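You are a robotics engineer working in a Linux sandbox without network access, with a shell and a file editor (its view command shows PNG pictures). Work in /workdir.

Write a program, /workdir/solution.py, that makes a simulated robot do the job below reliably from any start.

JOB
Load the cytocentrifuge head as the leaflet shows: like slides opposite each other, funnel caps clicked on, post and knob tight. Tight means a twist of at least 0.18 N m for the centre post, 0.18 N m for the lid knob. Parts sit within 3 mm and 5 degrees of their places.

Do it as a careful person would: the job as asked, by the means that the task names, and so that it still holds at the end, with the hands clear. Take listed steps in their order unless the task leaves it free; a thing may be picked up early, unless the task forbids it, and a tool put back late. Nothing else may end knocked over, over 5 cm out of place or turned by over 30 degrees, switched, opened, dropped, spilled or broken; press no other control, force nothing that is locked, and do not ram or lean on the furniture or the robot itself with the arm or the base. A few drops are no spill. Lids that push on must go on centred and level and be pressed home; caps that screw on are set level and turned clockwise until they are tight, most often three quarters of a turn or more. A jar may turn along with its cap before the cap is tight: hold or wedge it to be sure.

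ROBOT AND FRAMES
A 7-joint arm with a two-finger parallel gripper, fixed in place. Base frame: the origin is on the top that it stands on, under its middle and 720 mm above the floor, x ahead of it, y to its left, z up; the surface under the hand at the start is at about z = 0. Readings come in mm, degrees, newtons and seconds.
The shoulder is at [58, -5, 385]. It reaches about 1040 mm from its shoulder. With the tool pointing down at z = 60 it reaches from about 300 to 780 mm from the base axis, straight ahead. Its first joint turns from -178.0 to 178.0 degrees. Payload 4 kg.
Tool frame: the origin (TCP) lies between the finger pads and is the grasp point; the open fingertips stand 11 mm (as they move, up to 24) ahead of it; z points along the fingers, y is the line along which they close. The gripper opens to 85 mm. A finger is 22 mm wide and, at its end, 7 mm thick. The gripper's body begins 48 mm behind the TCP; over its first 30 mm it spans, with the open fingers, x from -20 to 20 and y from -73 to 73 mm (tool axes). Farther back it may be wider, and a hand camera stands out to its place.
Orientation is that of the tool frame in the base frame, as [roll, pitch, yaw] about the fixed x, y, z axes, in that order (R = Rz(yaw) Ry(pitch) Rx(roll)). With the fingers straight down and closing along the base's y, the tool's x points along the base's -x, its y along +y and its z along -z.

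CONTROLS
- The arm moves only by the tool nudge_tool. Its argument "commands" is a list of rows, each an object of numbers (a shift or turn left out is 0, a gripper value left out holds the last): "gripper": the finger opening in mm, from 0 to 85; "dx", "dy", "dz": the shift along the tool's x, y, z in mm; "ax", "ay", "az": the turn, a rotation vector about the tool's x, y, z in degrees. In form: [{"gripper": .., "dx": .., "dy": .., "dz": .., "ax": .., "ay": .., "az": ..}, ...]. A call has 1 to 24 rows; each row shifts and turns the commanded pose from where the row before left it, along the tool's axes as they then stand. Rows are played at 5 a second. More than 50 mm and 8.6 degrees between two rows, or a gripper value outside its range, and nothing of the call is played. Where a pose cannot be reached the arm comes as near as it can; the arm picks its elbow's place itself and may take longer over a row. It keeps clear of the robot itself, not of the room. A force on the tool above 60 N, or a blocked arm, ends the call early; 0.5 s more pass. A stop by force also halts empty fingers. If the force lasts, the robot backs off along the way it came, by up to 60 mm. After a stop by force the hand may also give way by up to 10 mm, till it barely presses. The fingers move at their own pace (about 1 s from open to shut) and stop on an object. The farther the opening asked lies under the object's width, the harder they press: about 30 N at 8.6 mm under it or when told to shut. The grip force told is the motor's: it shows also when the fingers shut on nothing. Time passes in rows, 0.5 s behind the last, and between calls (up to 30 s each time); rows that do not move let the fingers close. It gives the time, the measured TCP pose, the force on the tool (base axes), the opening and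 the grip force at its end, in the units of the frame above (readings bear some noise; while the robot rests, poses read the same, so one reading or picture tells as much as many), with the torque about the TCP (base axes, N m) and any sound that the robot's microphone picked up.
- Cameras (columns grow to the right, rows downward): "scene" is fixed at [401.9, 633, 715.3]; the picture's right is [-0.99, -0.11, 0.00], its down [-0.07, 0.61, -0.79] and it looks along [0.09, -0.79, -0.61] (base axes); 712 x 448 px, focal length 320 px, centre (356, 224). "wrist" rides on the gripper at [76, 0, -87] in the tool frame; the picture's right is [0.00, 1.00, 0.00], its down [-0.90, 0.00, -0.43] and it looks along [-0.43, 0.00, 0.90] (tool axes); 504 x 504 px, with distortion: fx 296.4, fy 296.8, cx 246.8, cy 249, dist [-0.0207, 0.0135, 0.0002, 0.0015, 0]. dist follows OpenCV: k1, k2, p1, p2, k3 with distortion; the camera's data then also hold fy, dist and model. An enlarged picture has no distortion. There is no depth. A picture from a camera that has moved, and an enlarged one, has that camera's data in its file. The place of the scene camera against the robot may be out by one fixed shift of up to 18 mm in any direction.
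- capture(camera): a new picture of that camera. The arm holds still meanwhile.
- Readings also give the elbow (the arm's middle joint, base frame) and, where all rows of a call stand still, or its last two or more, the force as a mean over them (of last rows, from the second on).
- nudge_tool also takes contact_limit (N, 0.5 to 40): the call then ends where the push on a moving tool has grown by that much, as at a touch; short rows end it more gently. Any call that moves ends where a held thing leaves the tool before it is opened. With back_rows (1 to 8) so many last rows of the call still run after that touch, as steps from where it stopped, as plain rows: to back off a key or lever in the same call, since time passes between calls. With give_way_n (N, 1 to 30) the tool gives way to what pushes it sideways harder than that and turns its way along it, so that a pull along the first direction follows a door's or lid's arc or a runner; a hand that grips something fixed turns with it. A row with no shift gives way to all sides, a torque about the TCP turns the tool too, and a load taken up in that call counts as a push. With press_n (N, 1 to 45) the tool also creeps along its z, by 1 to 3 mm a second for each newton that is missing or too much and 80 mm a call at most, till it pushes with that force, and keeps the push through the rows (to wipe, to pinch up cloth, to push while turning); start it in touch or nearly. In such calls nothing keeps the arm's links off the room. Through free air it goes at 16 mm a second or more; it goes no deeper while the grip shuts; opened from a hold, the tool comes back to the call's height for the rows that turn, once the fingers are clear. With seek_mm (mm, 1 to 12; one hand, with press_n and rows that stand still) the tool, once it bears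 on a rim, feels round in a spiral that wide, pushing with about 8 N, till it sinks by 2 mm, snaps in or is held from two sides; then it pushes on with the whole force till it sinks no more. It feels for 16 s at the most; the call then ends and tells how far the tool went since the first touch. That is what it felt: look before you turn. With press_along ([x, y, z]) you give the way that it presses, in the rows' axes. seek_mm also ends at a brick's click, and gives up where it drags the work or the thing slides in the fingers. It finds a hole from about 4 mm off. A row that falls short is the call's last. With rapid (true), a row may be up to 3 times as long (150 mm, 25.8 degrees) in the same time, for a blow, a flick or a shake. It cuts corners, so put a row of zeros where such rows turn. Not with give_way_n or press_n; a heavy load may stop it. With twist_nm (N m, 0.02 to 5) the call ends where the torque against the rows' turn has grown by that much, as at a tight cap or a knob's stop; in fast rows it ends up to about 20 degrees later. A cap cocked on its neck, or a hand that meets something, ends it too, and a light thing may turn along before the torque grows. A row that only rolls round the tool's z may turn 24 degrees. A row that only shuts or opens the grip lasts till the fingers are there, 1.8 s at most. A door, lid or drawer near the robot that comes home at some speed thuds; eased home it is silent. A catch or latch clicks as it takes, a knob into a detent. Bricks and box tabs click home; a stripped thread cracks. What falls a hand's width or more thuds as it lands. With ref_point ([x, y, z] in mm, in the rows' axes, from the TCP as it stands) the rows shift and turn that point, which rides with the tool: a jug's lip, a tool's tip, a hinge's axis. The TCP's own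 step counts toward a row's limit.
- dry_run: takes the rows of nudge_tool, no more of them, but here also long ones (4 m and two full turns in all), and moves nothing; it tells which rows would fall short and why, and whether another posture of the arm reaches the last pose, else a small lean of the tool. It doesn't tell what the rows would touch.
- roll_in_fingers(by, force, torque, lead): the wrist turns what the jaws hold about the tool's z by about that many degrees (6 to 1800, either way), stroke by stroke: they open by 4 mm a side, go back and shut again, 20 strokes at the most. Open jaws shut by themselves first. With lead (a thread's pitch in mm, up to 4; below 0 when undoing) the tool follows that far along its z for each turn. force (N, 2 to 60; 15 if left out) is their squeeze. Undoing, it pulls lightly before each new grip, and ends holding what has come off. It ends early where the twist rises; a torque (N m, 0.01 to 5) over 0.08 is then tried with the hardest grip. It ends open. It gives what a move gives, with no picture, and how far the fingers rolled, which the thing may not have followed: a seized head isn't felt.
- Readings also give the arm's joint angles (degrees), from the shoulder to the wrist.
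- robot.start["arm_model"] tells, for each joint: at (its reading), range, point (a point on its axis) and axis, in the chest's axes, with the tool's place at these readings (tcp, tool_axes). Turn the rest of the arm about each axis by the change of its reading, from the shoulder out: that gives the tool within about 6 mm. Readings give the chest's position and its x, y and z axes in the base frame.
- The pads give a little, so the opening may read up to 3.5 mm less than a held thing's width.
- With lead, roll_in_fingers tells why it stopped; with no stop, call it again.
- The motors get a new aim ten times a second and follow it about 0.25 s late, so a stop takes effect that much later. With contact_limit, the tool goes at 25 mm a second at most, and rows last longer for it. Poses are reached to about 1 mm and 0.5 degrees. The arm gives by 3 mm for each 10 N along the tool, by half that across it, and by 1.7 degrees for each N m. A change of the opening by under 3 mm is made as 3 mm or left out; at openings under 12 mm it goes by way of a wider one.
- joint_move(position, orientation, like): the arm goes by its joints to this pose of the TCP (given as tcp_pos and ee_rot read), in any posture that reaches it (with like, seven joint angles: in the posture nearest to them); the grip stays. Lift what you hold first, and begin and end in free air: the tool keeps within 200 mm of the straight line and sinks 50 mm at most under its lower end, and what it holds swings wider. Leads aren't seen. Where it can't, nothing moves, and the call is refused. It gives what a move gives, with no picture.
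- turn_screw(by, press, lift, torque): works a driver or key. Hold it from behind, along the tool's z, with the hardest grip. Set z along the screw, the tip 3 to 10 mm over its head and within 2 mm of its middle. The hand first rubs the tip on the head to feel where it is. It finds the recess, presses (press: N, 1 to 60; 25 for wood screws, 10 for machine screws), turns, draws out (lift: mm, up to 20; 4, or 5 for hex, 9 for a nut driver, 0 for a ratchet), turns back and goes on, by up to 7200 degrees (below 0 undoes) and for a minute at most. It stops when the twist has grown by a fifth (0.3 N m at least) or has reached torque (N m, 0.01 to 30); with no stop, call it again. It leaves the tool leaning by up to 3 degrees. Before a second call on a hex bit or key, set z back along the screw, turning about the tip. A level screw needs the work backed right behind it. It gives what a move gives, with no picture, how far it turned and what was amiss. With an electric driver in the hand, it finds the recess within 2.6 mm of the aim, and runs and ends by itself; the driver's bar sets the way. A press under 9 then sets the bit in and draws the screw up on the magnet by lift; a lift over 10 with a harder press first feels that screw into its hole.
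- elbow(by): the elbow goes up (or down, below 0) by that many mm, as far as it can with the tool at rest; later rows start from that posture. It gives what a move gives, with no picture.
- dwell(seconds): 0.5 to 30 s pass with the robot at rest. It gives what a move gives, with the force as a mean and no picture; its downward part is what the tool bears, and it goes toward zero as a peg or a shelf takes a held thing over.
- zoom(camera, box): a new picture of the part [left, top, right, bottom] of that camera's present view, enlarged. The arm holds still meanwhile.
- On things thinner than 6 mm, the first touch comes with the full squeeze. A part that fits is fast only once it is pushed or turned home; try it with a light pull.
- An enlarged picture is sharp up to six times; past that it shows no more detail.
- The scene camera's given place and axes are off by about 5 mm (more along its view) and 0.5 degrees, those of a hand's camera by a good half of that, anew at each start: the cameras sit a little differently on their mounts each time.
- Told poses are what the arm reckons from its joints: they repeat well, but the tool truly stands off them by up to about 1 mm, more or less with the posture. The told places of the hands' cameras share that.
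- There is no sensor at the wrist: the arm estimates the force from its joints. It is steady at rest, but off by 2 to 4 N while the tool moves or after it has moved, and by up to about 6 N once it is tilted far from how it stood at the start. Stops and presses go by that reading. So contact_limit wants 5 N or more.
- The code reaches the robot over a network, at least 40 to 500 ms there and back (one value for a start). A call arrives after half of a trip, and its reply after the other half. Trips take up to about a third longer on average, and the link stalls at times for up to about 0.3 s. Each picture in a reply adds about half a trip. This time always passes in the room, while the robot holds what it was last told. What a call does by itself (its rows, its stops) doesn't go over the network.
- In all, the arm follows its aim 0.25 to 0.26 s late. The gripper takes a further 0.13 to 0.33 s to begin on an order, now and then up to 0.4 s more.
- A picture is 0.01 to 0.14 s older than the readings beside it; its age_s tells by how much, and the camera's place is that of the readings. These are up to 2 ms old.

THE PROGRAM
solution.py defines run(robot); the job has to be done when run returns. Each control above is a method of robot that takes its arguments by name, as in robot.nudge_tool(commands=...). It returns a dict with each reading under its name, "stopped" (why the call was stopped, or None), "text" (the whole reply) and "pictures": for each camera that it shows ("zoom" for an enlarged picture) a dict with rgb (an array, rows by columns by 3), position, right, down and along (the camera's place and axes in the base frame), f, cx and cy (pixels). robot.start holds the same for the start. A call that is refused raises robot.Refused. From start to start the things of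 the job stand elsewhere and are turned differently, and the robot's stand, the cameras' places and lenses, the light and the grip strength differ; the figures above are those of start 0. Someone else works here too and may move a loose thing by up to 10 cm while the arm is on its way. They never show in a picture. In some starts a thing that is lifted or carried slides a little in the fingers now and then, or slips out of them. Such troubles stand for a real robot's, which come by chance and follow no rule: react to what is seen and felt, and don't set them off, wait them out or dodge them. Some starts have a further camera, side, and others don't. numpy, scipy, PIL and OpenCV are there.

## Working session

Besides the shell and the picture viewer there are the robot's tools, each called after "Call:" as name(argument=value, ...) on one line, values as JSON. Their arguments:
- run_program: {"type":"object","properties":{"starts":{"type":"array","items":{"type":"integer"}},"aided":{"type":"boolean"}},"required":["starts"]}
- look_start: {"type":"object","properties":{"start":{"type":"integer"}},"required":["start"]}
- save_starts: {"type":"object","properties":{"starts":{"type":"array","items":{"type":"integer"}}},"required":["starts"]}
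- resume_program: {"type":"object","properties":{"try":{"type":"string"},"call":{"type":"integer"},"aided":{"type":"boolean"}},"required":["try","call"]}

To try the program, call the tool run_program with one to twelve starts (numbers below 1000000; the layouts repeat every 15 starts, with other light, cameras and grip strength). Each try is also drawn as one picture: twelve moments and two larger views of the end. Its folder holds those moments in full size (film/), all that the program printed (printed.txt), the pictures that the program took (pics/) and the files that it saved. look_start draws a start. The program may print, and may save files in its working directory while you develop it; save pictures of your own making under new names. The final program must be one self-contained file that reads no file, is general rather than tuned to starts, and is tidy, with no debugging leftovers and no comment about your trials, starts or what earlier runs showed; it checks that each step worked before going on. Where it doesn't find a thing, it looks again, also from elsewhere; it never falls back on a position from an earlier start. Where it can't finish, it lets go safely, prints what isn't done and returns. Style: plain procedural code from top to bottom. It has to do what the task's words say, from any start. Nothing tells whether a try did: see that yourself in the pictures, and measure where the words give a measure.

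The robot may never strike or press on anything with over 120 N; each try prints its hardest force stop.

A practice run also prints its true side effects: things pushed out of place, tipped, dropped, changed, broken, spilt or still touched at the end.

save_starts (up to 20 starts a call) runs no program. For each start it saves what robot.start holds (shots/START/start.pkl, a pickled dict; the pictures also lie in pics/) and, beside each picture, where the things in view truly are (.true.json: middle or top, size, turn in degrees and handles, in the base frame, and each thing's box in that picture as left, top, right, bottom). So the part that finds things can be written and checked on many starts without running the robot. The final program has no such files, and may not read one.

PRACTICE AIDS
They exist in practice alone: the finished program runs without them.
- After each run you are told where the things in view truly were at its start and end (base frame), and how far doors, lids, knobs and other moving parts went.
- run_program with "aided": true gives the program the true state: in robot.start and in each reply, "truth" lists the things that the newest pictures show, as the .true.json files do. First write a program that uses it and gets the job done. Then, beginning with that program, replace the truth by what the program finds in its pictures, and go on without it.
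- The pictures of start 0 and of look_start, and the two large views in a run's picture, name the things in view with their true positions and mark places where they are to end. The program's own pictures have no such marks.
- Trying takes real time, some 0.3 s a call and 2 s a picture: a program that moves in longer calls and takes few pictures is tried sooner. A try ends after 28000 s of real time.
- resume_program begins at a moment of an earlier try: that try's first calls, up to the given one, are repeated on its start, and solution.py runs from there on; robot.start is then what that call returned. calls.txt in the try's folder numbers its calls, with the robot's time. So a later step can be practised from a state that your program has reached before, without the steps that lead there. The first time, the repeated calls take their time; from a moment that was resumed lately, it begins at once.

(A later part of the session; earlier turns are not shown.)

View /workdir/v/a.png

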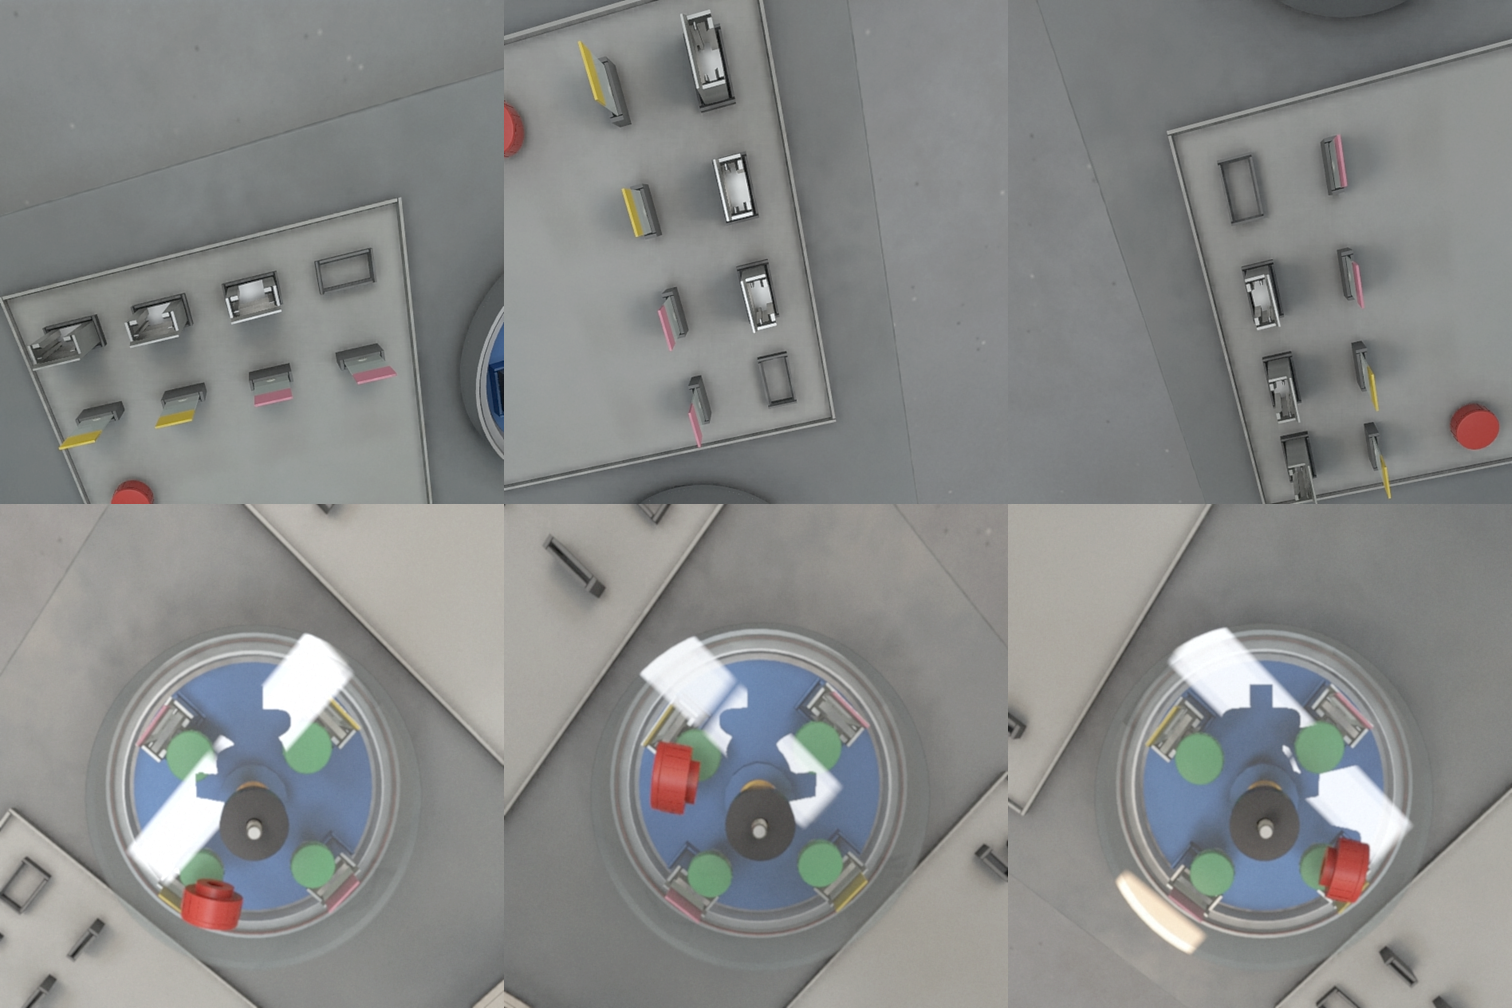

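```bash
cd /workdir && for s in 61 63 65 71 67 60 64; do echo "=== $s"; grep -E "DROP|PRINT|LIES|REGRASP" runs/040_start$s/log.txt | grep -v -E "slipped|False" | sed -E 's/funnel \[[^]]*\] True//; s/  +/ /g; s/ low[0-9.-]+//' | cut -c1-120 | head -44; done
```

```text
=== 61
280 DROP funnel 7
296 LIES 171 [896. -74. 12.] tilt81 up[0.7 0.7 0.16] 0.87
296 REGRASP funnel w 15 op 21 flaw -33 lean 18/18 -> [357. 124. 19.] tilt81 up[0.7 0.7 0.16]
301 PRINT the fingers did not close on the funnel
309 LIES 200 [903. -85. 12.] tilt81 up[0.72 0.67 0.16] 0.87
309 REGRASP funnel w 41 op 47 flaw -23 lean 31/31 -> [357. 124. 19.] tilt81 up[0.72 0.67 0.16]
315 PRINT the fingers did not close on the funnel
336 LIES 294 [893. -68. 12.] tilt81 up[0.7 0.69 0.16] 0.82
336 REGRASP funnel w 27 op 33 flaw -53 lean 41/41 -> [357. 124. 19.] tilt81 up[0.7 0.69 0.16]
354 LIES 319 [360. 124. 14.] tilt81 up[0.87 0.46 0.16] 0.92
354 REGRASP funnel w 21 op 30.0 flaw -1 lean 22/60 -> [840. -94. 37.] tilt0 up[0. 0. 1.]
376 LIES 359 [842. -93. 37.] tilt0 up[-0. -0.01 1. ] 0.91
402 DROP funnel 18
418 LIES 449 [588. -36. 86.] tilt30 up[-0.04 0.5 0.86] 0.90
418 REGRASP funnel w 21 op 30.0 flaw -18 lean 18/15 -> [795. -41. 37.] tilt0 up[0. 0. 1.]
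438 LIES 488 [795. -42. 37.] tilt0 up[0. 0. 1.] 0.92
462 DROP funnel 4
479 LIES 569 [ 920. -101. 11.] tilt81 up[-0.73 0.67 0.16] 0.88
479 REGRASP funnel w 27 op 33 flaw -57 lean 31/31 -> [357. 124. 19.] tilt81 up[-0.73 0.67 0.16]
496 LIES 598 [357. 123. 15.] tilt81 up[-0.87 0.46 0.16] 0.86
496 REGRASP funnel w 51.5 op 60.5 flaw -1 lean 43/47 -> [357. 124. 27.] tilt90 up[-0.47 -0.88 0. ]
515 LIES 640 [352. 132. 20.] tilt90 up[ 0.01 -1. 0. ] 0.89
515 REGRASP funnel w 51.5 op 60.5 flaw -18 lean 44/35 -> [357. 124. 23.] tilt90 up[ 0.98 -0.17 0. ]
532 LIES 673 [361. 128. 14.] tilt81 up[0.88 0.46 0.16] 0.92
532 REGRASP funnel w 21 op 30.0 flaw -1 lean 21/60 -> [ 888. -145. 37.] tilt0 up[0. 0. 1.]
562 LIES 716 [ 882. -149. 37.] tilt0 up[ 0. -0.01 1. ] 0.89
617 DROP funnel 3
634 LIES 807 [784. 2. 18.] tilt79 up[-0.95 0.26 0.18] 0.94
634 REGRASP funnel w 21 op 30.0 flaw -7 lean 13/32 -> [357. 124. 23.] tilt90 up[-0.98 -0.17 0. ]
653 LIES 832 [355. 132. 14.] tilt81 up[-0.87 0.46 0.16] 0.89
653 REGRASP funnel w 51.5 op 60.5 flaw -1 lean 44/47 -> [357. 124. 27.] tilt90 up[-0.47 -0.88 0. ]
659 PRINT it found no way there; nothing moved
662 PRINT it found no way there; nothing moved
676 LIES 871 [361. 115. 19.] tilt90 up[-0. -1. -0.] 0.86
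676 REGRASP funnel w 51.5 op 60.5 flaw -18 lean 45/35 -> [357. 124. 23.] tilt90 up[ 0.98 -0.17 0. ]
682 PRINT the fingers did not close on the funnel
703 LIES 949 [403. 175. 19.] tilt90 up[-0. -1. 0.] 0.88
703 REGRASP funnel w 51.5 op 60.5 flaw -18 lean 45/35 -> [357. 124. 23.] tilt90 up[ 0.98 -0.17 0. ]
721 LIES 982 [363. 126. 14.] tilt81 up[0.87 0.46 0.16] 0.93
721 REGRASP funnel w 21 op 30.0 flaw -1 lean 22/60 -> [842. -93. 37.] tilt0 up[0. 0. 1.]
767 LIES 1032 [841. -93. 37.] tilt0 up[ 0. -0. 1.] 0.86
790 LIES 1111 [ 817. -124. 27.] tilt111 up[-0.07 -0.93 -0.36] 0.78
790 REGRASP funnel w 21 op 30.0 flaw -12 lean 26/30 -> [357. 124. 27.] tilt90 up[ 0.47 -0.88 0. ]
807 LIES 1143 [353. 131. 19.] tilt90 up[-0.01 -1. 0. ] 0.88
=== 63
264 DROP funnel 21
280 LIES 163 [634. 9. 29.] tilt81 up[-0.76 0.63 0.16] 0.88
280 REGRASP funnel w 33 op 39 flaw -39 lean 0/0 -> [352. 130. 19.] tilt81 up[-0.76 0.63 0.16]
297 LIES 199 [358. 130. 15.] tilt89 up[-0.99 0.15 0.02] 0.93
297 REGRASP funnel w 51.5 op 60.5 flaw -18 lean 9/62 -> [352. 130. 27.] tilt90 up[-0.47 -0.88 0. ]
315 LIES 234 [357. 120. 20.] tilt90 up[ 0.01 -1. 0. ] 0.87
315 REGRASP funnel w 51.5 op 60.5 flaw -18 lean 45/35 -> [352. 130. 23.] tilt90 up[ 0.98 -0.17 0. ]
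333 LIES 270 [354. 133. 16.] tilt89 up[0.99 0.16 0.01] 0.87
333 REGRASP funnel w 32 op 41.0 flaw -1 lean 45/45 -> [833. -65. 37.] tilt0 up[0. 0. 1.]
357 LIES 310 [834. -64. 37.] tilt0 up[0.01 0. 1. ] 0.90
391 DROP funnel 2
408 LIES 397 [747. 34. 15.] tilt96 up[-0.95 0.31 -0.1 ] 0.88
408 REGRASP funnel w 51.5 op 60.5 flaw -13 lean 7/25 -> [352. 130. 23.] tilt90 up[-0.98 -0.17 0. ]
425 LIES 433 [353. 125. 16.] tilt89 up[-0.99 0.16 0.02] 0.90
425 REGRASP funnel w 51.5 op 60.5 flaw -18 lean 39/32 -> [352. 130. 27.] tilt90 up[-0.47 -0.88 0. ]
442 LIES 469 [352. 137. 19.] tilt90 up[-0.01 -1. 0. ] 0.90
442 REGRASP funnel w 51.5 op 60.5 flaw -18 lean 31/50 -> [352. 130. 23.] tilt90 up[ 0.98 -0.17 0. ]
461 LIES 505 [348. 133. 15.] tilt89 up[0.99 0.16 0.01] 0.85
461 REGRASP funnel w 32 op 41.0 flaw -1 lean 45/45 -> [834. -64. 37.] tilt0 up[0. 0. 1.]
483 LIES 544 [833. -65. 37.] tilt1 up[-0. 0.01 1. ] 0.86
507 DROP funnel 4
524 LIES 631 [ 933. -131. 18.] tilt85 up[0.99 0.09 0.08] 0.76
524 REGRASP funnel w 30 op 36 flaw -45 lean 48/48 -> [352. 130. 22.] tilt85 up[0.99 0.09 0.08]
530 PRINT the fingers did not close on the funnel
537 LIES 659 [ 943. -128. 17.] tilt82 up[0.97 0.2 0.14] 0.83
537 REGRASP funnel w 16 op 22 flaw -27 lean 31/31 -> [352. 130. 22.] tilt82 up[0.97 0.2 0.14]
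543 PRINT the fingers did not close on the funnel
550 LIES 691 [ 943. -130. 18.] tilt86 up[1. 0.04 0.07] 0.79
550 REGRASP funnel w 27 op 33 flaw -34 lean 40/40 -> [352. 130. 22.] tilt86 up[1. 0.04 0.07]
568 LIES 720 [353. 133. 14.] tilt81 up[0.87 0.46 0.16] 0.93
568 REGRASP funnel w 21 op 30.0 flaw -1 lean 21/60 -> [ 885. -112. 37.] tilt0 up[0. 0. 1.]
592 LIES 763 [ 886. -112. 36.] tilt0 up[-0. 0. 1.] 0.86
777 DROP knob 12
794 LIES 869 knob [463. 116. 16.] True [464. 115. 15.] tilt1 up[ 0.01 -0.01 1. ] 0.93
820 PRINT the head is loaded
=== 65
223 DROP funnel 16
239 LIES 142 [681. -6. 11.] tilt81 up[-0.88 0.45 0.16] 0.89
239 REGRASP funnel w 21 op 30.0 flaw -7 lean 10/32 -> [326. 86. 23.] tilt90 up[-0.98 -0.17 0. ]
256 LIES 178 [328. 78. 15.] tilt81 up[-0.88 0.46 0.15] 0.92
256 REGRASP funnel w 51.5 op 60.5 flaw -6 lean 29/62 -> [326. 86. 27.] tilt90 up[-0.47 -0.88 0. ]
262 PRINT it found no way there; nothing moved
274 LIES 214 [321. 93. 21.] tilt90 up[ 0.01 -1. 0. ] 0.92
274 REGRASP funnel w 51.5 op 60.5 flaw -18 lean 45/35 -> [326. 86. 23.] tilt90 up[ 0.98 -0.17 0. ]
291 LIES 247 [330. 91. 15.] tilt81 up[0.87 0.46 0.16] 0.86
291 REGRASP funnel w 21 op 30.0 flaw -1 lean 21/60 -> [ 841. -153. 37.] tilt0 up[0. 0. 1.]
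313 LIES 286 [ 841. -153. 38.] tilt0 up[0. 0. 1.] 0.87
356 DROP funnel 10
372 LIES 387 [566. -59. 32.] tilt81 up[-0.17 0.97 0.15] 0.71
372 REGRASP funnel w 54 op 60 flaw -44 lean 10/10 -> [326. 86. 20.] tilt81 up[-0.17 0.97 0.15]
378 PRINT the fingers did not close on the funnel
385 LIES 429 [554. -60. 32.] tilt82 up[-0.18 0.97 0.15] 0.74
385 REGRASP funnel w 54 op 60 flaw -44 lean 10/10 -> [326. 86. 20.] tilt82 up[-0.18 0.97 0.15]
391 PRINT the fingers did not close on the funnel
398 LIES 468 [548. -64. 32.] tilt81 up[-0.19 0.97 0.15] 0.67
398 REGRASP funnel w 26 op 32 flaw -30 lean 10/10 -> [326. 86. 20.] tilt81 up[-0.19 0.97 0.15]
404 PRINT the fingers did not close on the funnel
411 LIES 510 [557. -71. 34.] tilt66 up[-0.63 0.66 0.4 ] 0.76
411 REGRASP funnel w 21 op 30.0 flaw -1 lean 24/35 -> [326. 86. 23.] tilt90 up[-0.98 -0.17 0. ]
428 LIES 546 [327. 77. 15.] tilt81 up[-0.88 0.46 0.15] 0.91
428 REGRASP funnel w 51.5 op 60.5 flaw -6 lean 29/62 -> [326. 86. 27.] tilt90 up[-0.47 -0.88 0. ]
447 LIES 585 [322. 93. 20.] tilt90 up[ 0. -1. 0.] 0.90
447 REGRASP funnel w 51.5 op 60.5 flaw -18 lean 45/35 -> [326. 86. 23.] tilt90 up[ 0.98 -0.17 0. ]
464 LIES 618 [330. 88. 16.] tilt89 up[0.99 0.16 0.02] 0.86
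464 REGRASP funnel w 32 op 41.0 flaw -1 lean 45/45 -> [ 841. -153. 37.] tilt0 up[0. 0. 1.]
468 PRINT the fingers met something on their way to the funnel
475 LIES 657 [330. 88. 16.] tilt89 up[0.99 0.16 0.02] 0.89
475 REGRASP funnel w 32 op 41.0 flaw -1 lean 45/45 -> [ 841. -153. 37.] tilt0 up[0. 0. 1.]
479 PRINT the fingers met something on their way to the funnel
486 LIES 692 [330. 88. 16.] tilt89 up[0.99 0.16 0.02] 0.88
486 REGRASP funnel w 51.5 op 60.5 flaw -18 lean 24/5 -> [326. 86. 23.] tilt90 up[ 0.98 -0.17 0. ]
502 LIES 724 [330. 87. 16.] tilt89 up[0.99 0.16 0.02] 0.93
502 REGRASP funnel w 32 op 41.0 flaw -1 lean 30/60 -> [ 841. -153. 37.] tilt0 up[0. 0. 1.]
524 LIES 766 [ 842. -154. 38.] tilt0 up[-0. 0. 1.] 0.85
551 DROP funnel 12
568 LIES 856 [ 832. -103. 19.] tilt90 up[ 1. -0.01 0. ] 0.91
568 REGRASP funnel w 32 op 41.0 flaw -18 lean 15/18 -> [326. 86. 23.] tilt90 up[ 0.98 -0.17 0. ]
585 LIES 884 [318. 85. 15.] tilt81 up[0.88 0.46 0.15] 0.92
585 REGRASP funnel w 21 op 30.0 flaw -1 lean 22/60 -> [ 894. -199. 37.] tilt0 up[0. 0. 1.]
610 LIES 929 [ 894. -199. 38.] tilt0 up[-0. 0. 1.] 0.85
=== 71
242 DROP funnel 25
259 LIES 159 [612. -6. 28.] tilt81 up[-0.88 0.44 0.16] 0.86
259 REGRASP funnel w 67 op 73 flaw -36 lean 10/10 -> [362. 118. 18.] tilt81 up[-0.88 0.44 0.16]
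264 PRINT the fingers did not close on the funnel
271 LIES 198 [613. -2. 29.] tilt87 up[-0.97 0.23 0.05] 0.75
271 REGRASP funnel w 54 op 60 flaw -34 lean 10/10 -> [362. 118. 19.] tilt87 up[-0.97 0.23 0.05]
287 LIES 233 [362. 116. 16.] tilt89 up[-0.99 0.16 0.02] 0.95
287 REGRASP funnel w 51.5 op 60.5 flaw -18 lean 9/62 -> [362. 118. 27.] tilt90 up[-0.47 -0.88 0. ]
305 LIES 269 [360. 123. 20.] tilt90 up[-0.01 -1. 0.01] 0.85
305 REGRASP funnel w 51.5 op 60.5 flaw -18 lean 45/35 -> [362. 118. 23.] tilt90 up[ 0.98 -0.17 0. ]
323 LIES 302 [365. 123. 15.] tilt81 up[0.87 0.46 0.16] 0.83
323 REGRASP funnel w 21 op 30.0 flaw -1 lean 21/60 -> [847. -97. 37.] tilt0 up[0. 0. 1.]
345 LIES 344 [847. -97. 37.] tilt1 up[0. 0.01 1. ] 0.80
450 DROP funnel 3
467 LIES 459 [759. -2. 16.] tilt96 up[-0.94 0.32 -0.11] 0.80
467 REGRASP funnel w 51.5 op 60.5 flaw -13 lean 7/25 -> [362. 118. 23.] tilt90 up[-0.98 -0.17 0. ]
484 LIES 491 [361. 123. 16.] tilt89 up[-0.99 0.16 0.01] 0.81
484 REGRASP funnel w 51.5 op 60.5 flaw -18 lean 39/32 -> [362. 118. 27.] tilt90 up[-0.47 -0.88 0. ]
503 LIES 527 [365. 112. 20.] tilt90 up[ 0.02 -1. 0. ] 0.81
503 REGRASP funnel w 51.5 op 60.5 flaw -18 lean 44/35 -> [362. 118. 23.] tilt90 up[ 0.98 -0.17 0. ]
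521 LIES 559 [365. 118. 16.] tilt89 up[0.99 0.16 0.02] 0.92
521 REGRASP funnel w 32 op 41.0 flaw -1 lean 30/60 -> [847. -97. 37.] tilt0 up[0. 0. 1.]
527 PRINT it found no way there; nothing moved
544 LIES 601 [847. -98. 37.] tilt1 up[0. 0.01 1. ] 0.76
690 DROP knob 8
706 LIES 692 knob [395. 142. 22.] True [395. 142. 21.] tilt88 up[ 0. -1. 0.03] 0.67
706 REGRASP knob w 34 op 43.0 flaw -18 lean 2/0 -> [362. 118. 24.] tilt90 up[0. 1. 0.]
723 LIES 734 knob [362. 118. 21.] True [362. 119. 21.] tilt87 up[-0.01 -1. 0.05] 0.70
723 REGRASP knob w 34 op 43.0 flaw -18 lean 42/45 -> [362. 118. 18.] tilt0 up[0. 0. 1.]
727 PRINT the fingers met something on their way to the knob
734 LIES 776 knob [362. 119. 21.] True [362. 119. 21.] tilt87 up[0.01 1. 0.05] 0.74
734 REGRASP knob w 34 op 43.0 flaw -18 lean 42/45 -> [362. 118. 18.] tilt0 up[0. 0. 1.]
738 PRINT the fingers met something on their way to the knob
745 LIES 818 knob [362. 119. 21.] True [362. 119. 20.] tilt87 up[0.01 1. 0.05] 0.72
745 REGRASP knob w 34 op 43.0 flaw -18 lean 12/15 -> [362. 118. 24.] tilt90 up[0. 1. 0.]
762 LIES 860 knob [362. 118. 21.] True [362. 117. 21.] tilt90 up[-0. 1. 0.] 0.67
762 REGRASP knob w 34 op 43.0 flaw -13 lean 30/60 -> [362. 118. 18.] tilt0 up[0. 0. 1.]
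781 LIES 902 knob [362. 119. 15.] True [362. 118. 15.] tilt1 up[ 0.01 -0.02 1. ] 0.81
806 PRINT the head is loaded
=== 67
141 DROP clip 2
157 LIES 110 clip [518. 152. 25.] True [519. 151. 20.] tilt90 up[-0. -1. 0.01] 0.84
157 REGRASP clip w 34 op 43.0 flaw -13 lean 0/0 -> [357. 61. 15.] tilt90 up[ 0. -1. 0.]
174 LIES 152 clip [357. 62. 13.] True [357. 61. 13.] tilt90 up[-0. -1. 0.01] 0.75
174 REGRASP clip w 34 op 43.0 flaw -1 lean 45/45 -> [357. 61. 36.] tilt0 up[0. 0. 1.]
193 LIES 194 clip [357. 61. 34.] True [356. 61. 33.] tilt0 up[0.01 0. 1. ] 0.85
345 DROP funnel 6
361 LIES 321 [ 790. -125. 20.] tilt98 up[ 0.98 0.1 -0.15] 0.76
361 REGRASP funnel w 32 op 41.0 flaw -6 lean 9/18 -> [357. 61. 23.] tilt90 up[ 0.98 -0.17 0. ]
378 LIES 350 [349. 60. 14.] tilt80 up[0.88 0.45 0.17] 0.73
378 REGRASP funnel w 21 op 30.0 flaw -7 lean 21/60 -> [ 825. -157. 37.] tilt0 up[0. 0. 1.]
402 LIES 395 [ 825. -157. 37.] tilt1 up[-0. 0.01 1. ] 0.68
476 DROP funnel 1
493 LIES 503 [522. -82. 30.] tilt89 up[-0.99 0.16 0.02] 0.75
493 REGRASP funnel w 47 op 53 flaw -47 lean 10/10 -> [357. 61. 19.] tilt89 up[-0.99 0.16 0.02]
509 LIES 539 [357. 62. 15.] tilt89 up[-0.99 0.15 0.02] 0.95
509 REGRASP funnel w 51.5 op 60.5 flaw -18 lean 39/32 -> [357. 61. 27.] tilt90 up[-0.47 -0.88 0. ]
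526 LIES 575 [362. 53. 20.] tilt90 up[ 0.01 -1. 0.01] 0.84
526 REGRASP funnel w 51.5 op 60.5 flaw -18 lean 44/35 -> [357. 61. 23.] tilt90 up[ 0.98 -0.17 0. ]
544 LIES 614 [359. 62. 16.] tilt89 up[0.99 0.15 0.02] 0.90
544 REGRASP funnel w 32 op 41.0 flaw -1 lean 30/60 -> [ 825. -157. 37.] tilt0 up[0. 0. 1.]
568 LIES 656 [ 825. -156. 37.] tilt1 up[0.01 0.02 1. ] 0.69
705 DROP knob 2
723 LIES 746 knob [310. 230. 22.] True [310. 230. 21.] tilt86 up[0. 1. 0.06] 0.66
723 REGRASP knob w 34 op 43.0 flaw -18 lean 41/45 -> [357. 61. 18.] tilt0 up[0. 0. 1.]
742 LIES 788 knob [357. 62. 16.] True [356. 63. 15.] tilt1 up[-0. 0.02 1. ] 0.78
767 PRINT the head is loaded
=== 60
229 DROP funnel 5
246 LIES 143 [803. -46. 12.] tilt80 up[-0.68 0.71 0.17] 0.85
246 REGRASP funnel w 27 op 33 flaw -57 lean 31/31 -> [312. 76. 19.] tilt80 up[-0.68 0.71 0.17]
264 LIES 175 [310. 83. 16.] tilt89 up[-0.99 0.16 0.02] 0.94
264 REGRASP funnel w 51.5 op 60.5 flaw -18 lean 39/32 -> [312. 76. 27.] tilt90 up[-0.47 -0.88 0. ]
282 LIES 211 [312. 85. 20.] tilt90 up[-0.01 -1. 0.01] 0.88
282 REGRASP funnel w 51.5 op 60.5 flaw -18 lean 30/50 -> [312. 76. 23.] tilt90 up[ 0.98 -0.17 0. ]
302 LIES 247 [310. 79. 16.] tilt89 up[0.99 0.15 0.01] 0.95
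302 REGRASP funnel w 32 op 41.0 flaw -1 lean 45/45 -> [ 846. -159. 37.] tilt0 up[0. 0. 1.]
326 LIES 286 [ 846. -159. 37.] tilt0 up[0.01 0. 1. ] 0.87
370 DROP funnel 1
386 LIES 374 [785. -35. 15.] tilt94 up[ 0.9 0.43 -0.06] 0.89
386 REGRASP funnel w 51.5 op 60.5 flaw -18 lean 26/10 -> [312. 76. 23.] tilt90 up[ 0.98 -0.17 0. ]
404 LIES 410 [308. 70. 15.] tilt89 up[0.99 0.17 0.02] 0.88
404 REGRASP funnel w 32 op 41.0 flaw -1 lean 45/45 -> [ 846. -160. 37.] tilt0 up[0. 0. 1.]
424 LIES 449 [ 846. -160. 37.] tilt0 up[0. 0. 1.] 0.81
611 DROP knob 17
765 PRINT the fallen knob is not to be found
766 PRINT not done: knob
=== 64
251 DROP funnel 8
267 LIES 171 [ 329. -297. 20.] tilt90 up[ 0.01 -1. 0.01] 0.92
267 REGRASP funnel w 21 op 30.0 flaw -7 lean 27/16 -> [580. 177. 27.] tilt90 up[ 0.47 -0.88 0. ]
284 LIES 207 [572. 172. 20.] tilt90 up[ 0. -1. 0.01] 0.89
284 REGRASP funnel w 21 op 30.0 flaw -13 lean 49/45 -> [ 287. -411. 37.] tilt0 up[0. 0. 1.]
305 LIES 246 [ 287. -412. 37.] tilt0 up[0. 0. 1.] 0.94
330 DROP funnel 7
424 LIES 603 [ 343. -360. 38.] tilt12 up[-0.2 0.08 0.98] 0.93
424 REGRASP funnel w 32 op 41.0 flaw -18 lean 12/0 -> [ 287. -412. 37.] tilt0 up[0. 0. 1.]
446 LIES 645 [ 287. -411. 37.] tilt0 up[0. 0. 1.] 0.93
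469 PRINT the funnel is not where it was
1141 PRINT the fallen funnel is not to be found
1142 PRINT not done: funnels, caps, lid, knob
```

```bash
cd /workdir && sed -n '/^464 REGRASP/,/^468 PRINT/p' runs/040_start65/log.txt | cut -c1-250; sed -n '/^723 REGRASP/,/^727 PRINT/p' runs/040_start71/log.txt | cut -c1-250; sed -n '/^734 REGRASP/,/^738 PRINT/p' runs/040_start71/log.txt | cut -c1-250; echo; grep -E "DROP|PRINT|LIES|REGRASP|TAKE|LOWERED|head_stands|insert|THINGS|stands_in" runs/040_start79/log.txt | sed -E 's/  +/ /g' | cut -c1-150 | sed -n 10,75p
```

```text
464 REGRASP funnel w 32 op 41.0 flaw -1 lean 45/45 -> [ 841. -153.   37.] tilt0 up[0. 0. 1.] low4.0
465 nudge_tool 24  t1638/4000 [362.6  49.4 190.3] F [0.7 0.  0.1] Tz -0.37 op 41.1 0.0 J [-11  45 -17  99   0  72 -34] 
466 nudge_tool 10  t1641/4002 [372.2  37.2  72.2] F [-1.3 -0.1 -0.2] Tz -0.43 op 41.1 0.0 J [-24  62 -12  99 -15  58 -35] 
467 nudge_tool 5 {'contact_limit': 12} t1644/4004 [351.9  61.4  39.3] F [-0.4 -1.8  0.6] Tz -0.42 op 41.1 0.0 J [-22  65 -13 104 -16  49 -34] stopped in row 4: the force on the tool changed by as much as was asked; the commanded pose now lies on the 
468 nudge_tool 4  t1646/4006 [372.3  36.7  72.8] F [ 0.6 -1.8 -1.1] Tz -0.39 op 41.1 0.1 J [-23  62 -12  99 -15  59 -35] 
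468 PRINT the fingers met something on their way to the funnel
723 REGRASP knob w 34 op 43.0 flaw -18 lean 42/45 -> [362. 118.  18.] tilt0 up[0. 0. 1.] low7.0
724 nudge_tool 24  t2073/4288 [380.   87.9 189.9] F [-0.4 -0.1  2.4] Tz 0.04 op 43.6 0.1 J [-14  45 -23 100  -3  67 -32] 
725 nudge_tool 10  t2076/4290 [385.8  77.4  71.3] F [ 0.5 -1.9 -0.3] Tz 0.31 op 43.6 0.0 J [-27  61 -20 106 -18  46 -31] 
726 nudge_tool 5 {'contact_limit': 12} t2079/4294 [376.7  94.   50.6] F [ 0.1 -1.2  1.3] Tz 0.17 op 43.6 0.0 J [-25  63 -20 108 -19  40 -30] stopped in row 3: the force on the tool changed by as much as was asked; the commanded pose now lies on the r
727 nudge_tool 3  t2080/4296 [385.4  77.4  71. ] F [ 0.1 -2.9 -1.2] Tz 0.08 op 43.6 0.1 J [-27  62 -19 104 -18  48 -31] 
727 PRINT the fingers met something on their way to the knob
734 REGRASP knob w 34 op 43.0 flaw -18 lean 42/45 -> [362. 118.  18.] tilt0 up[0. 0. 1.] low7.0
735 nudge_tool 24  t2116/4353 [379.2  88.7 189.7] F [-0.1 -1.8  1.2] Tz -0.04 op 42.9 0.3 J [-12  45 -20 100  -5  67 -30] 
736 nudge_tool 10  t2118/4355 [385.8  77.8  71.2] F [ 0.4 -1.3  0.2] Tz 0.08 op 42.9 0.1 J [-25  61 -17 106 -21  47 -28] 
737 nudge_tool 5 {'contact_limit': 12} t2121/4359 [377.2  93.1  50.7] F [-1.4 -1.9  2.4] Tz 0.00 op 42.9 0.1 J [-24  63 -18 108 -22  41 -27] stopped in row 3: the force on the tool changed by as much as was asked; the commanded pose now lies on the r
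738 nudge_tool 3  t2122/4363 [384.9  78.2  71. ] F [-0.6 -2.3 -1.5] Tz -0.12 op 42.9 0.1 J [-25  62 -17 105 -21  49 -28] 
738 PRINT the fingers met something on their way to the knob

88 FIT 30 stands_in post 0.90 d [ 0.3 -0.2 1. ] [0. 0. 0.] at [450.5 -27.6 40.3] y-20.0 tilt0.0
97 FIT 32 stands_in post 0.90 d [-0.1 0.7 -1.3] [0. 0. 0.] at [450. -27.7 36.1] y-163.0 tilt0.0
99 TAKE clip (-90, 18, 0)
106 FIT 35 head_stands_still plate 0.88 d [-0.4 0.1 -0. ] [0. 0. 0.] at [450.5 -27.6 12. ] y39.9 tilt0.0
108 FIT 37 insert plate 0.95 d [-0.1 0.3 0. ] [0. 0. 0.] at [450.6 -27.3 12. ] y39.9 tilt0.0
111 LOWERED clip [-0.2 -0.1 -0.2] [ 0.1 -0.1 -0. ]
114 FIT 38 stands_in clip 0.97 d [-0.3 0.1 0.5] [0. 0. 0.] at [397.2 -72.5 18.3] y129.9 tilt0.0
116 TAKE clip (-90, 0, 0)
122 FIT 41 head_stands_still plate 0.83 d [-0.3 -0.2 -0. ] [0. 0. 0.] at [450.5 -27.6 12. ] y39.9 tilt0.0
124 FIT 43 insert plate 0.97 d [-0.1 -0.3 -0. ] [0. 0. 0.] at [450.7 -27.5 12. ] y39.9 tilt0.0
127 LOWERED clip [ 0.7 -0.3 -0.3] [-0. 0. -0.1]
130 FIT 44 stands_in clip 0.93 d [-0.8 -0.1 0.4] [ 0. 0. -0.1] at [405.9 25.8 18.1] y39.8 tilt0.0
132 TAKE clip (-90, 0, 0)
139 FIT 47 head_stands_still plate 0.79 d [ 0.3 -0.1 0.1] [0. 0. 0.] at [451. -27.4 12.1] y39.9 tilt0.0
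141 FIT 49 insert plate 0.95 d [ 0. 0.2 -0. ] [0. 0. 0.] at [450.6 -27.3 12. ] y39.9 tilt0.0
145 LOWERED clip [ 0.1 -0.5 1.5] [-0.2 0.1 -0.3]
148 FIT 50 stands_in clip 0.86 d [ 0.1 0.4 -1.3] [0. 0. 0.] at [495.3 -81. 18.3] y-140.3 tilt0.0
151 TAKE clip (-90, 0, 0)
155 DROP clip 2
157 PRINT the clip has slipped out of the fingers
171 LIES 129 clip [689. -66. 13.] True [688. -66. 14.] tilt90 up[ 0.35 0.94 -0. ] low0.5 0.88
171 REGRASP clip w 34 op 43.0 flaw -6 lean 20/0 -> [581. 176. 15.] tilt90 up[0. 1. 0.] low7.0
187 LIES 171 clip [581. 177. 13.] True [580. 176. 12.] tilt89 up[-0.01 1. 0.01] low3.5 0.81
187 REGRASP clip w 34 op 43.0 flaw -1 lean 29/60 -> [581. 176. 36.] tilt0 up[0. 0. 1.] low7.0
206 LIES 213 clip [588. 179. 43.] True [586. 178. 33.] tilt0 up[ 0. -0. 1.] low4.0 0.89
208 TAKE clip (-90, 0, 0)
215 FIT 216 head_stands_still plate 0.36 d [5.2 1.1 0.7] [ 0. 0. -1.] at [453.9 -23.2 12.7] y38.9 tilt0.0
224 FIT 217 head_stands_still plate 0.42 d [ 0.1 -0.4 -0.1] [0. 0. 0.2] at [419.8 -34.1 11.9] y20.6 tilt0.0
232 FIT 218 head_stands_still plate 0.38 d [-3.7 -0.1 0.4] [ 0. 0. -1.1] at [419.6 -34.1 12.4] y20.5 tilt0.0
240 FIT 219 head_stands_still plate 0.38 d [0.8 2.8 0.7] [ 0. 0. -1.9] at [417.9 -35.5 12.7] y22.3 tilt0.0
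248 FIT 220 head_stands_still plate 0.37 d [-4.5 0.3 1.2] [ 0. 0. -0.8] at [419.8 -34.1 13.2] y20.9 tilt0.0
253 PRINT the clip does not go into its seat
258 LOWERED clip [ 0.3 -1. 0.1] [ 0. -0.1 0.3]
325 THINGS knob[719. 250.] y0 0.97; cap[266. -76.] y0 1.00; cap[ 306. -117.] y0 0.99; cap[ 346. -158.] y6 0.76; lid[ 205. -235.] y-6 0.95; funnel[ 377
327 TAKE clip (-90, 0, 0)
334 FIT 230 head_stands_still plate 0.38 d [-3.1 5.3 -0.5] [0. 0. 1.4] at [ 435.7 -114.4 11.5] y15.6 tilt0.0
343 FIT 231 head_stands_still plate 0.42 d [ 2.4 5. -0.5] [ 0. 0. -1.] at [440.5 -63.3 11.5] y49.8 tilt0.0
350 FIT 232 head_stands_still plate 0.36 d [-0. 0.1 0.2] [0. 0. 0.1] at [444.9 -69. 12.2] y53.7 tilt0.0
359 FIT 233 head_stands_still plate 0.37 d [-0.4 -0.5 -0. ] [0. 0. 0.1] at [447.2 -67.2 12. ] y53.9 tilt0.0
366 FIT 234 head_stands_still plate 0.39 d [-0.6 0.4 0.3] [ 0. 0. -0.2] at [444.6 -69.5 12.3] y53.6 tilt0.0
370 PRINT the clip does not go into its seat
376 LOWERED clip [ 0.2 -0.5 -0.4] [-0.1 -0.2 -0.3]
417 THINGS knob[719. 250.] y-6 0.97; cap[ 305. -118.] y6 1.00; cap[266. -77.] y6 1.00; cap[ 385. -199.] y-6 0.98; cap[ 345. -158.] y0 0.93; lid[ 205. 
419 TAKE clip (-90, 0, 0)
426 FIT 248 head_stands_still plate 0.37 d [-0.1 0. 0.4] [0. 0. 0.4] at [444.8 -69. 12.4] y53.7 tilt0.0
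433 FIT 249 head_stands_still plate 0.39 d [ 0.2 -0.2 -0.5] [ 0. 0. -0.1] at [442.7 -68.2 11.5] y51.8 tilt0.0
440 FIT 250 head_stands_still plate 0.38 d [-0.3 0.4 0.6] [ 0. 0. -0.1] at [444.6 -69.1 12.6] y53.5 tilt0.0
447 FIT 251 head_stands_still plate 0.40 d [ 0.2 0.2 -0.8] [0. 0. 0.2] at [442.2 -68.1 11.2] y51.7 tilt0.0
454 FIT 252 head_stands_still plate 0.38 d [0.1 0. 0.2] [ 0. 0. -0.2] at [395.9 -42.5 12.2] y75.1 tilt0.0
461 PRINT the clip does not go into its seat
469 LOWERED clip [ 0.3 0.1 -0.2] [0.2 0.1 0.3]
509 THINGS knob[719. 250.] y-6 0.97; cap[266. -76.] y6 1.00; cap[ 305. -117.] y0 0.99; cap[ 385. -199.] y6 0.98; cap[ 345. -158.] y6 0.78; lid[ 205. -
511 TAKE clip (-90, 0, 0)
515 DROP clip 16
517 PRINT the clip has slipped out of the fingers
532 LIES 342 clip [607. 45. 26.] False 0.00
539 LIES 373 clip [431. 42. 62.] False 0.00
546 LIES 415 clip [453. 193. 30.] False 0.00
560 LIES 491 clip [388. 2. 45.] True [388. 2. 47.] tilt0 up[-0. -0. 1.] low17.9 0.86
560 REGRASP clip w 34 op 43.0 flaw -18 lean 15/15 -> [581. 176. 36.] tilt0 up[0. 0. 1.] low7.0
577 LIES 533 clip [581. 176. 33.] True [581. 176. 33.] tilt0 up[-0. 0. 1.] low4.2 0.93
579 TAKE clip (-90, 0, 0)
585 FIT 536 head_stands_still plate 0.42 d [-2.1 1.2 -0.7] [ 0. 0. -1.4] at [406.8 -23.4 11.3] y37.8 tilt0.0
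593 FIT 537 head_stands_still plate 0.34 d [1. 2. 0.5] [ 0. 0. -4.] at [418.5 -34.3 12.5] y20.3 tilt0.0
601 FIT 538 head_stands_still plate 0.41 d [-0.3 -0. 0.4] [ 0. 0. -0.1] at [419.1 -34.5 12.4] y22.3 tilt0.0
609 FIT 539 head_stands_still plate 0.38 d [-0.1 0.7 1.2] [ 0. 0. -3.5] at [419.1 -34.1 13.2] y20.2 tilt0.0
```

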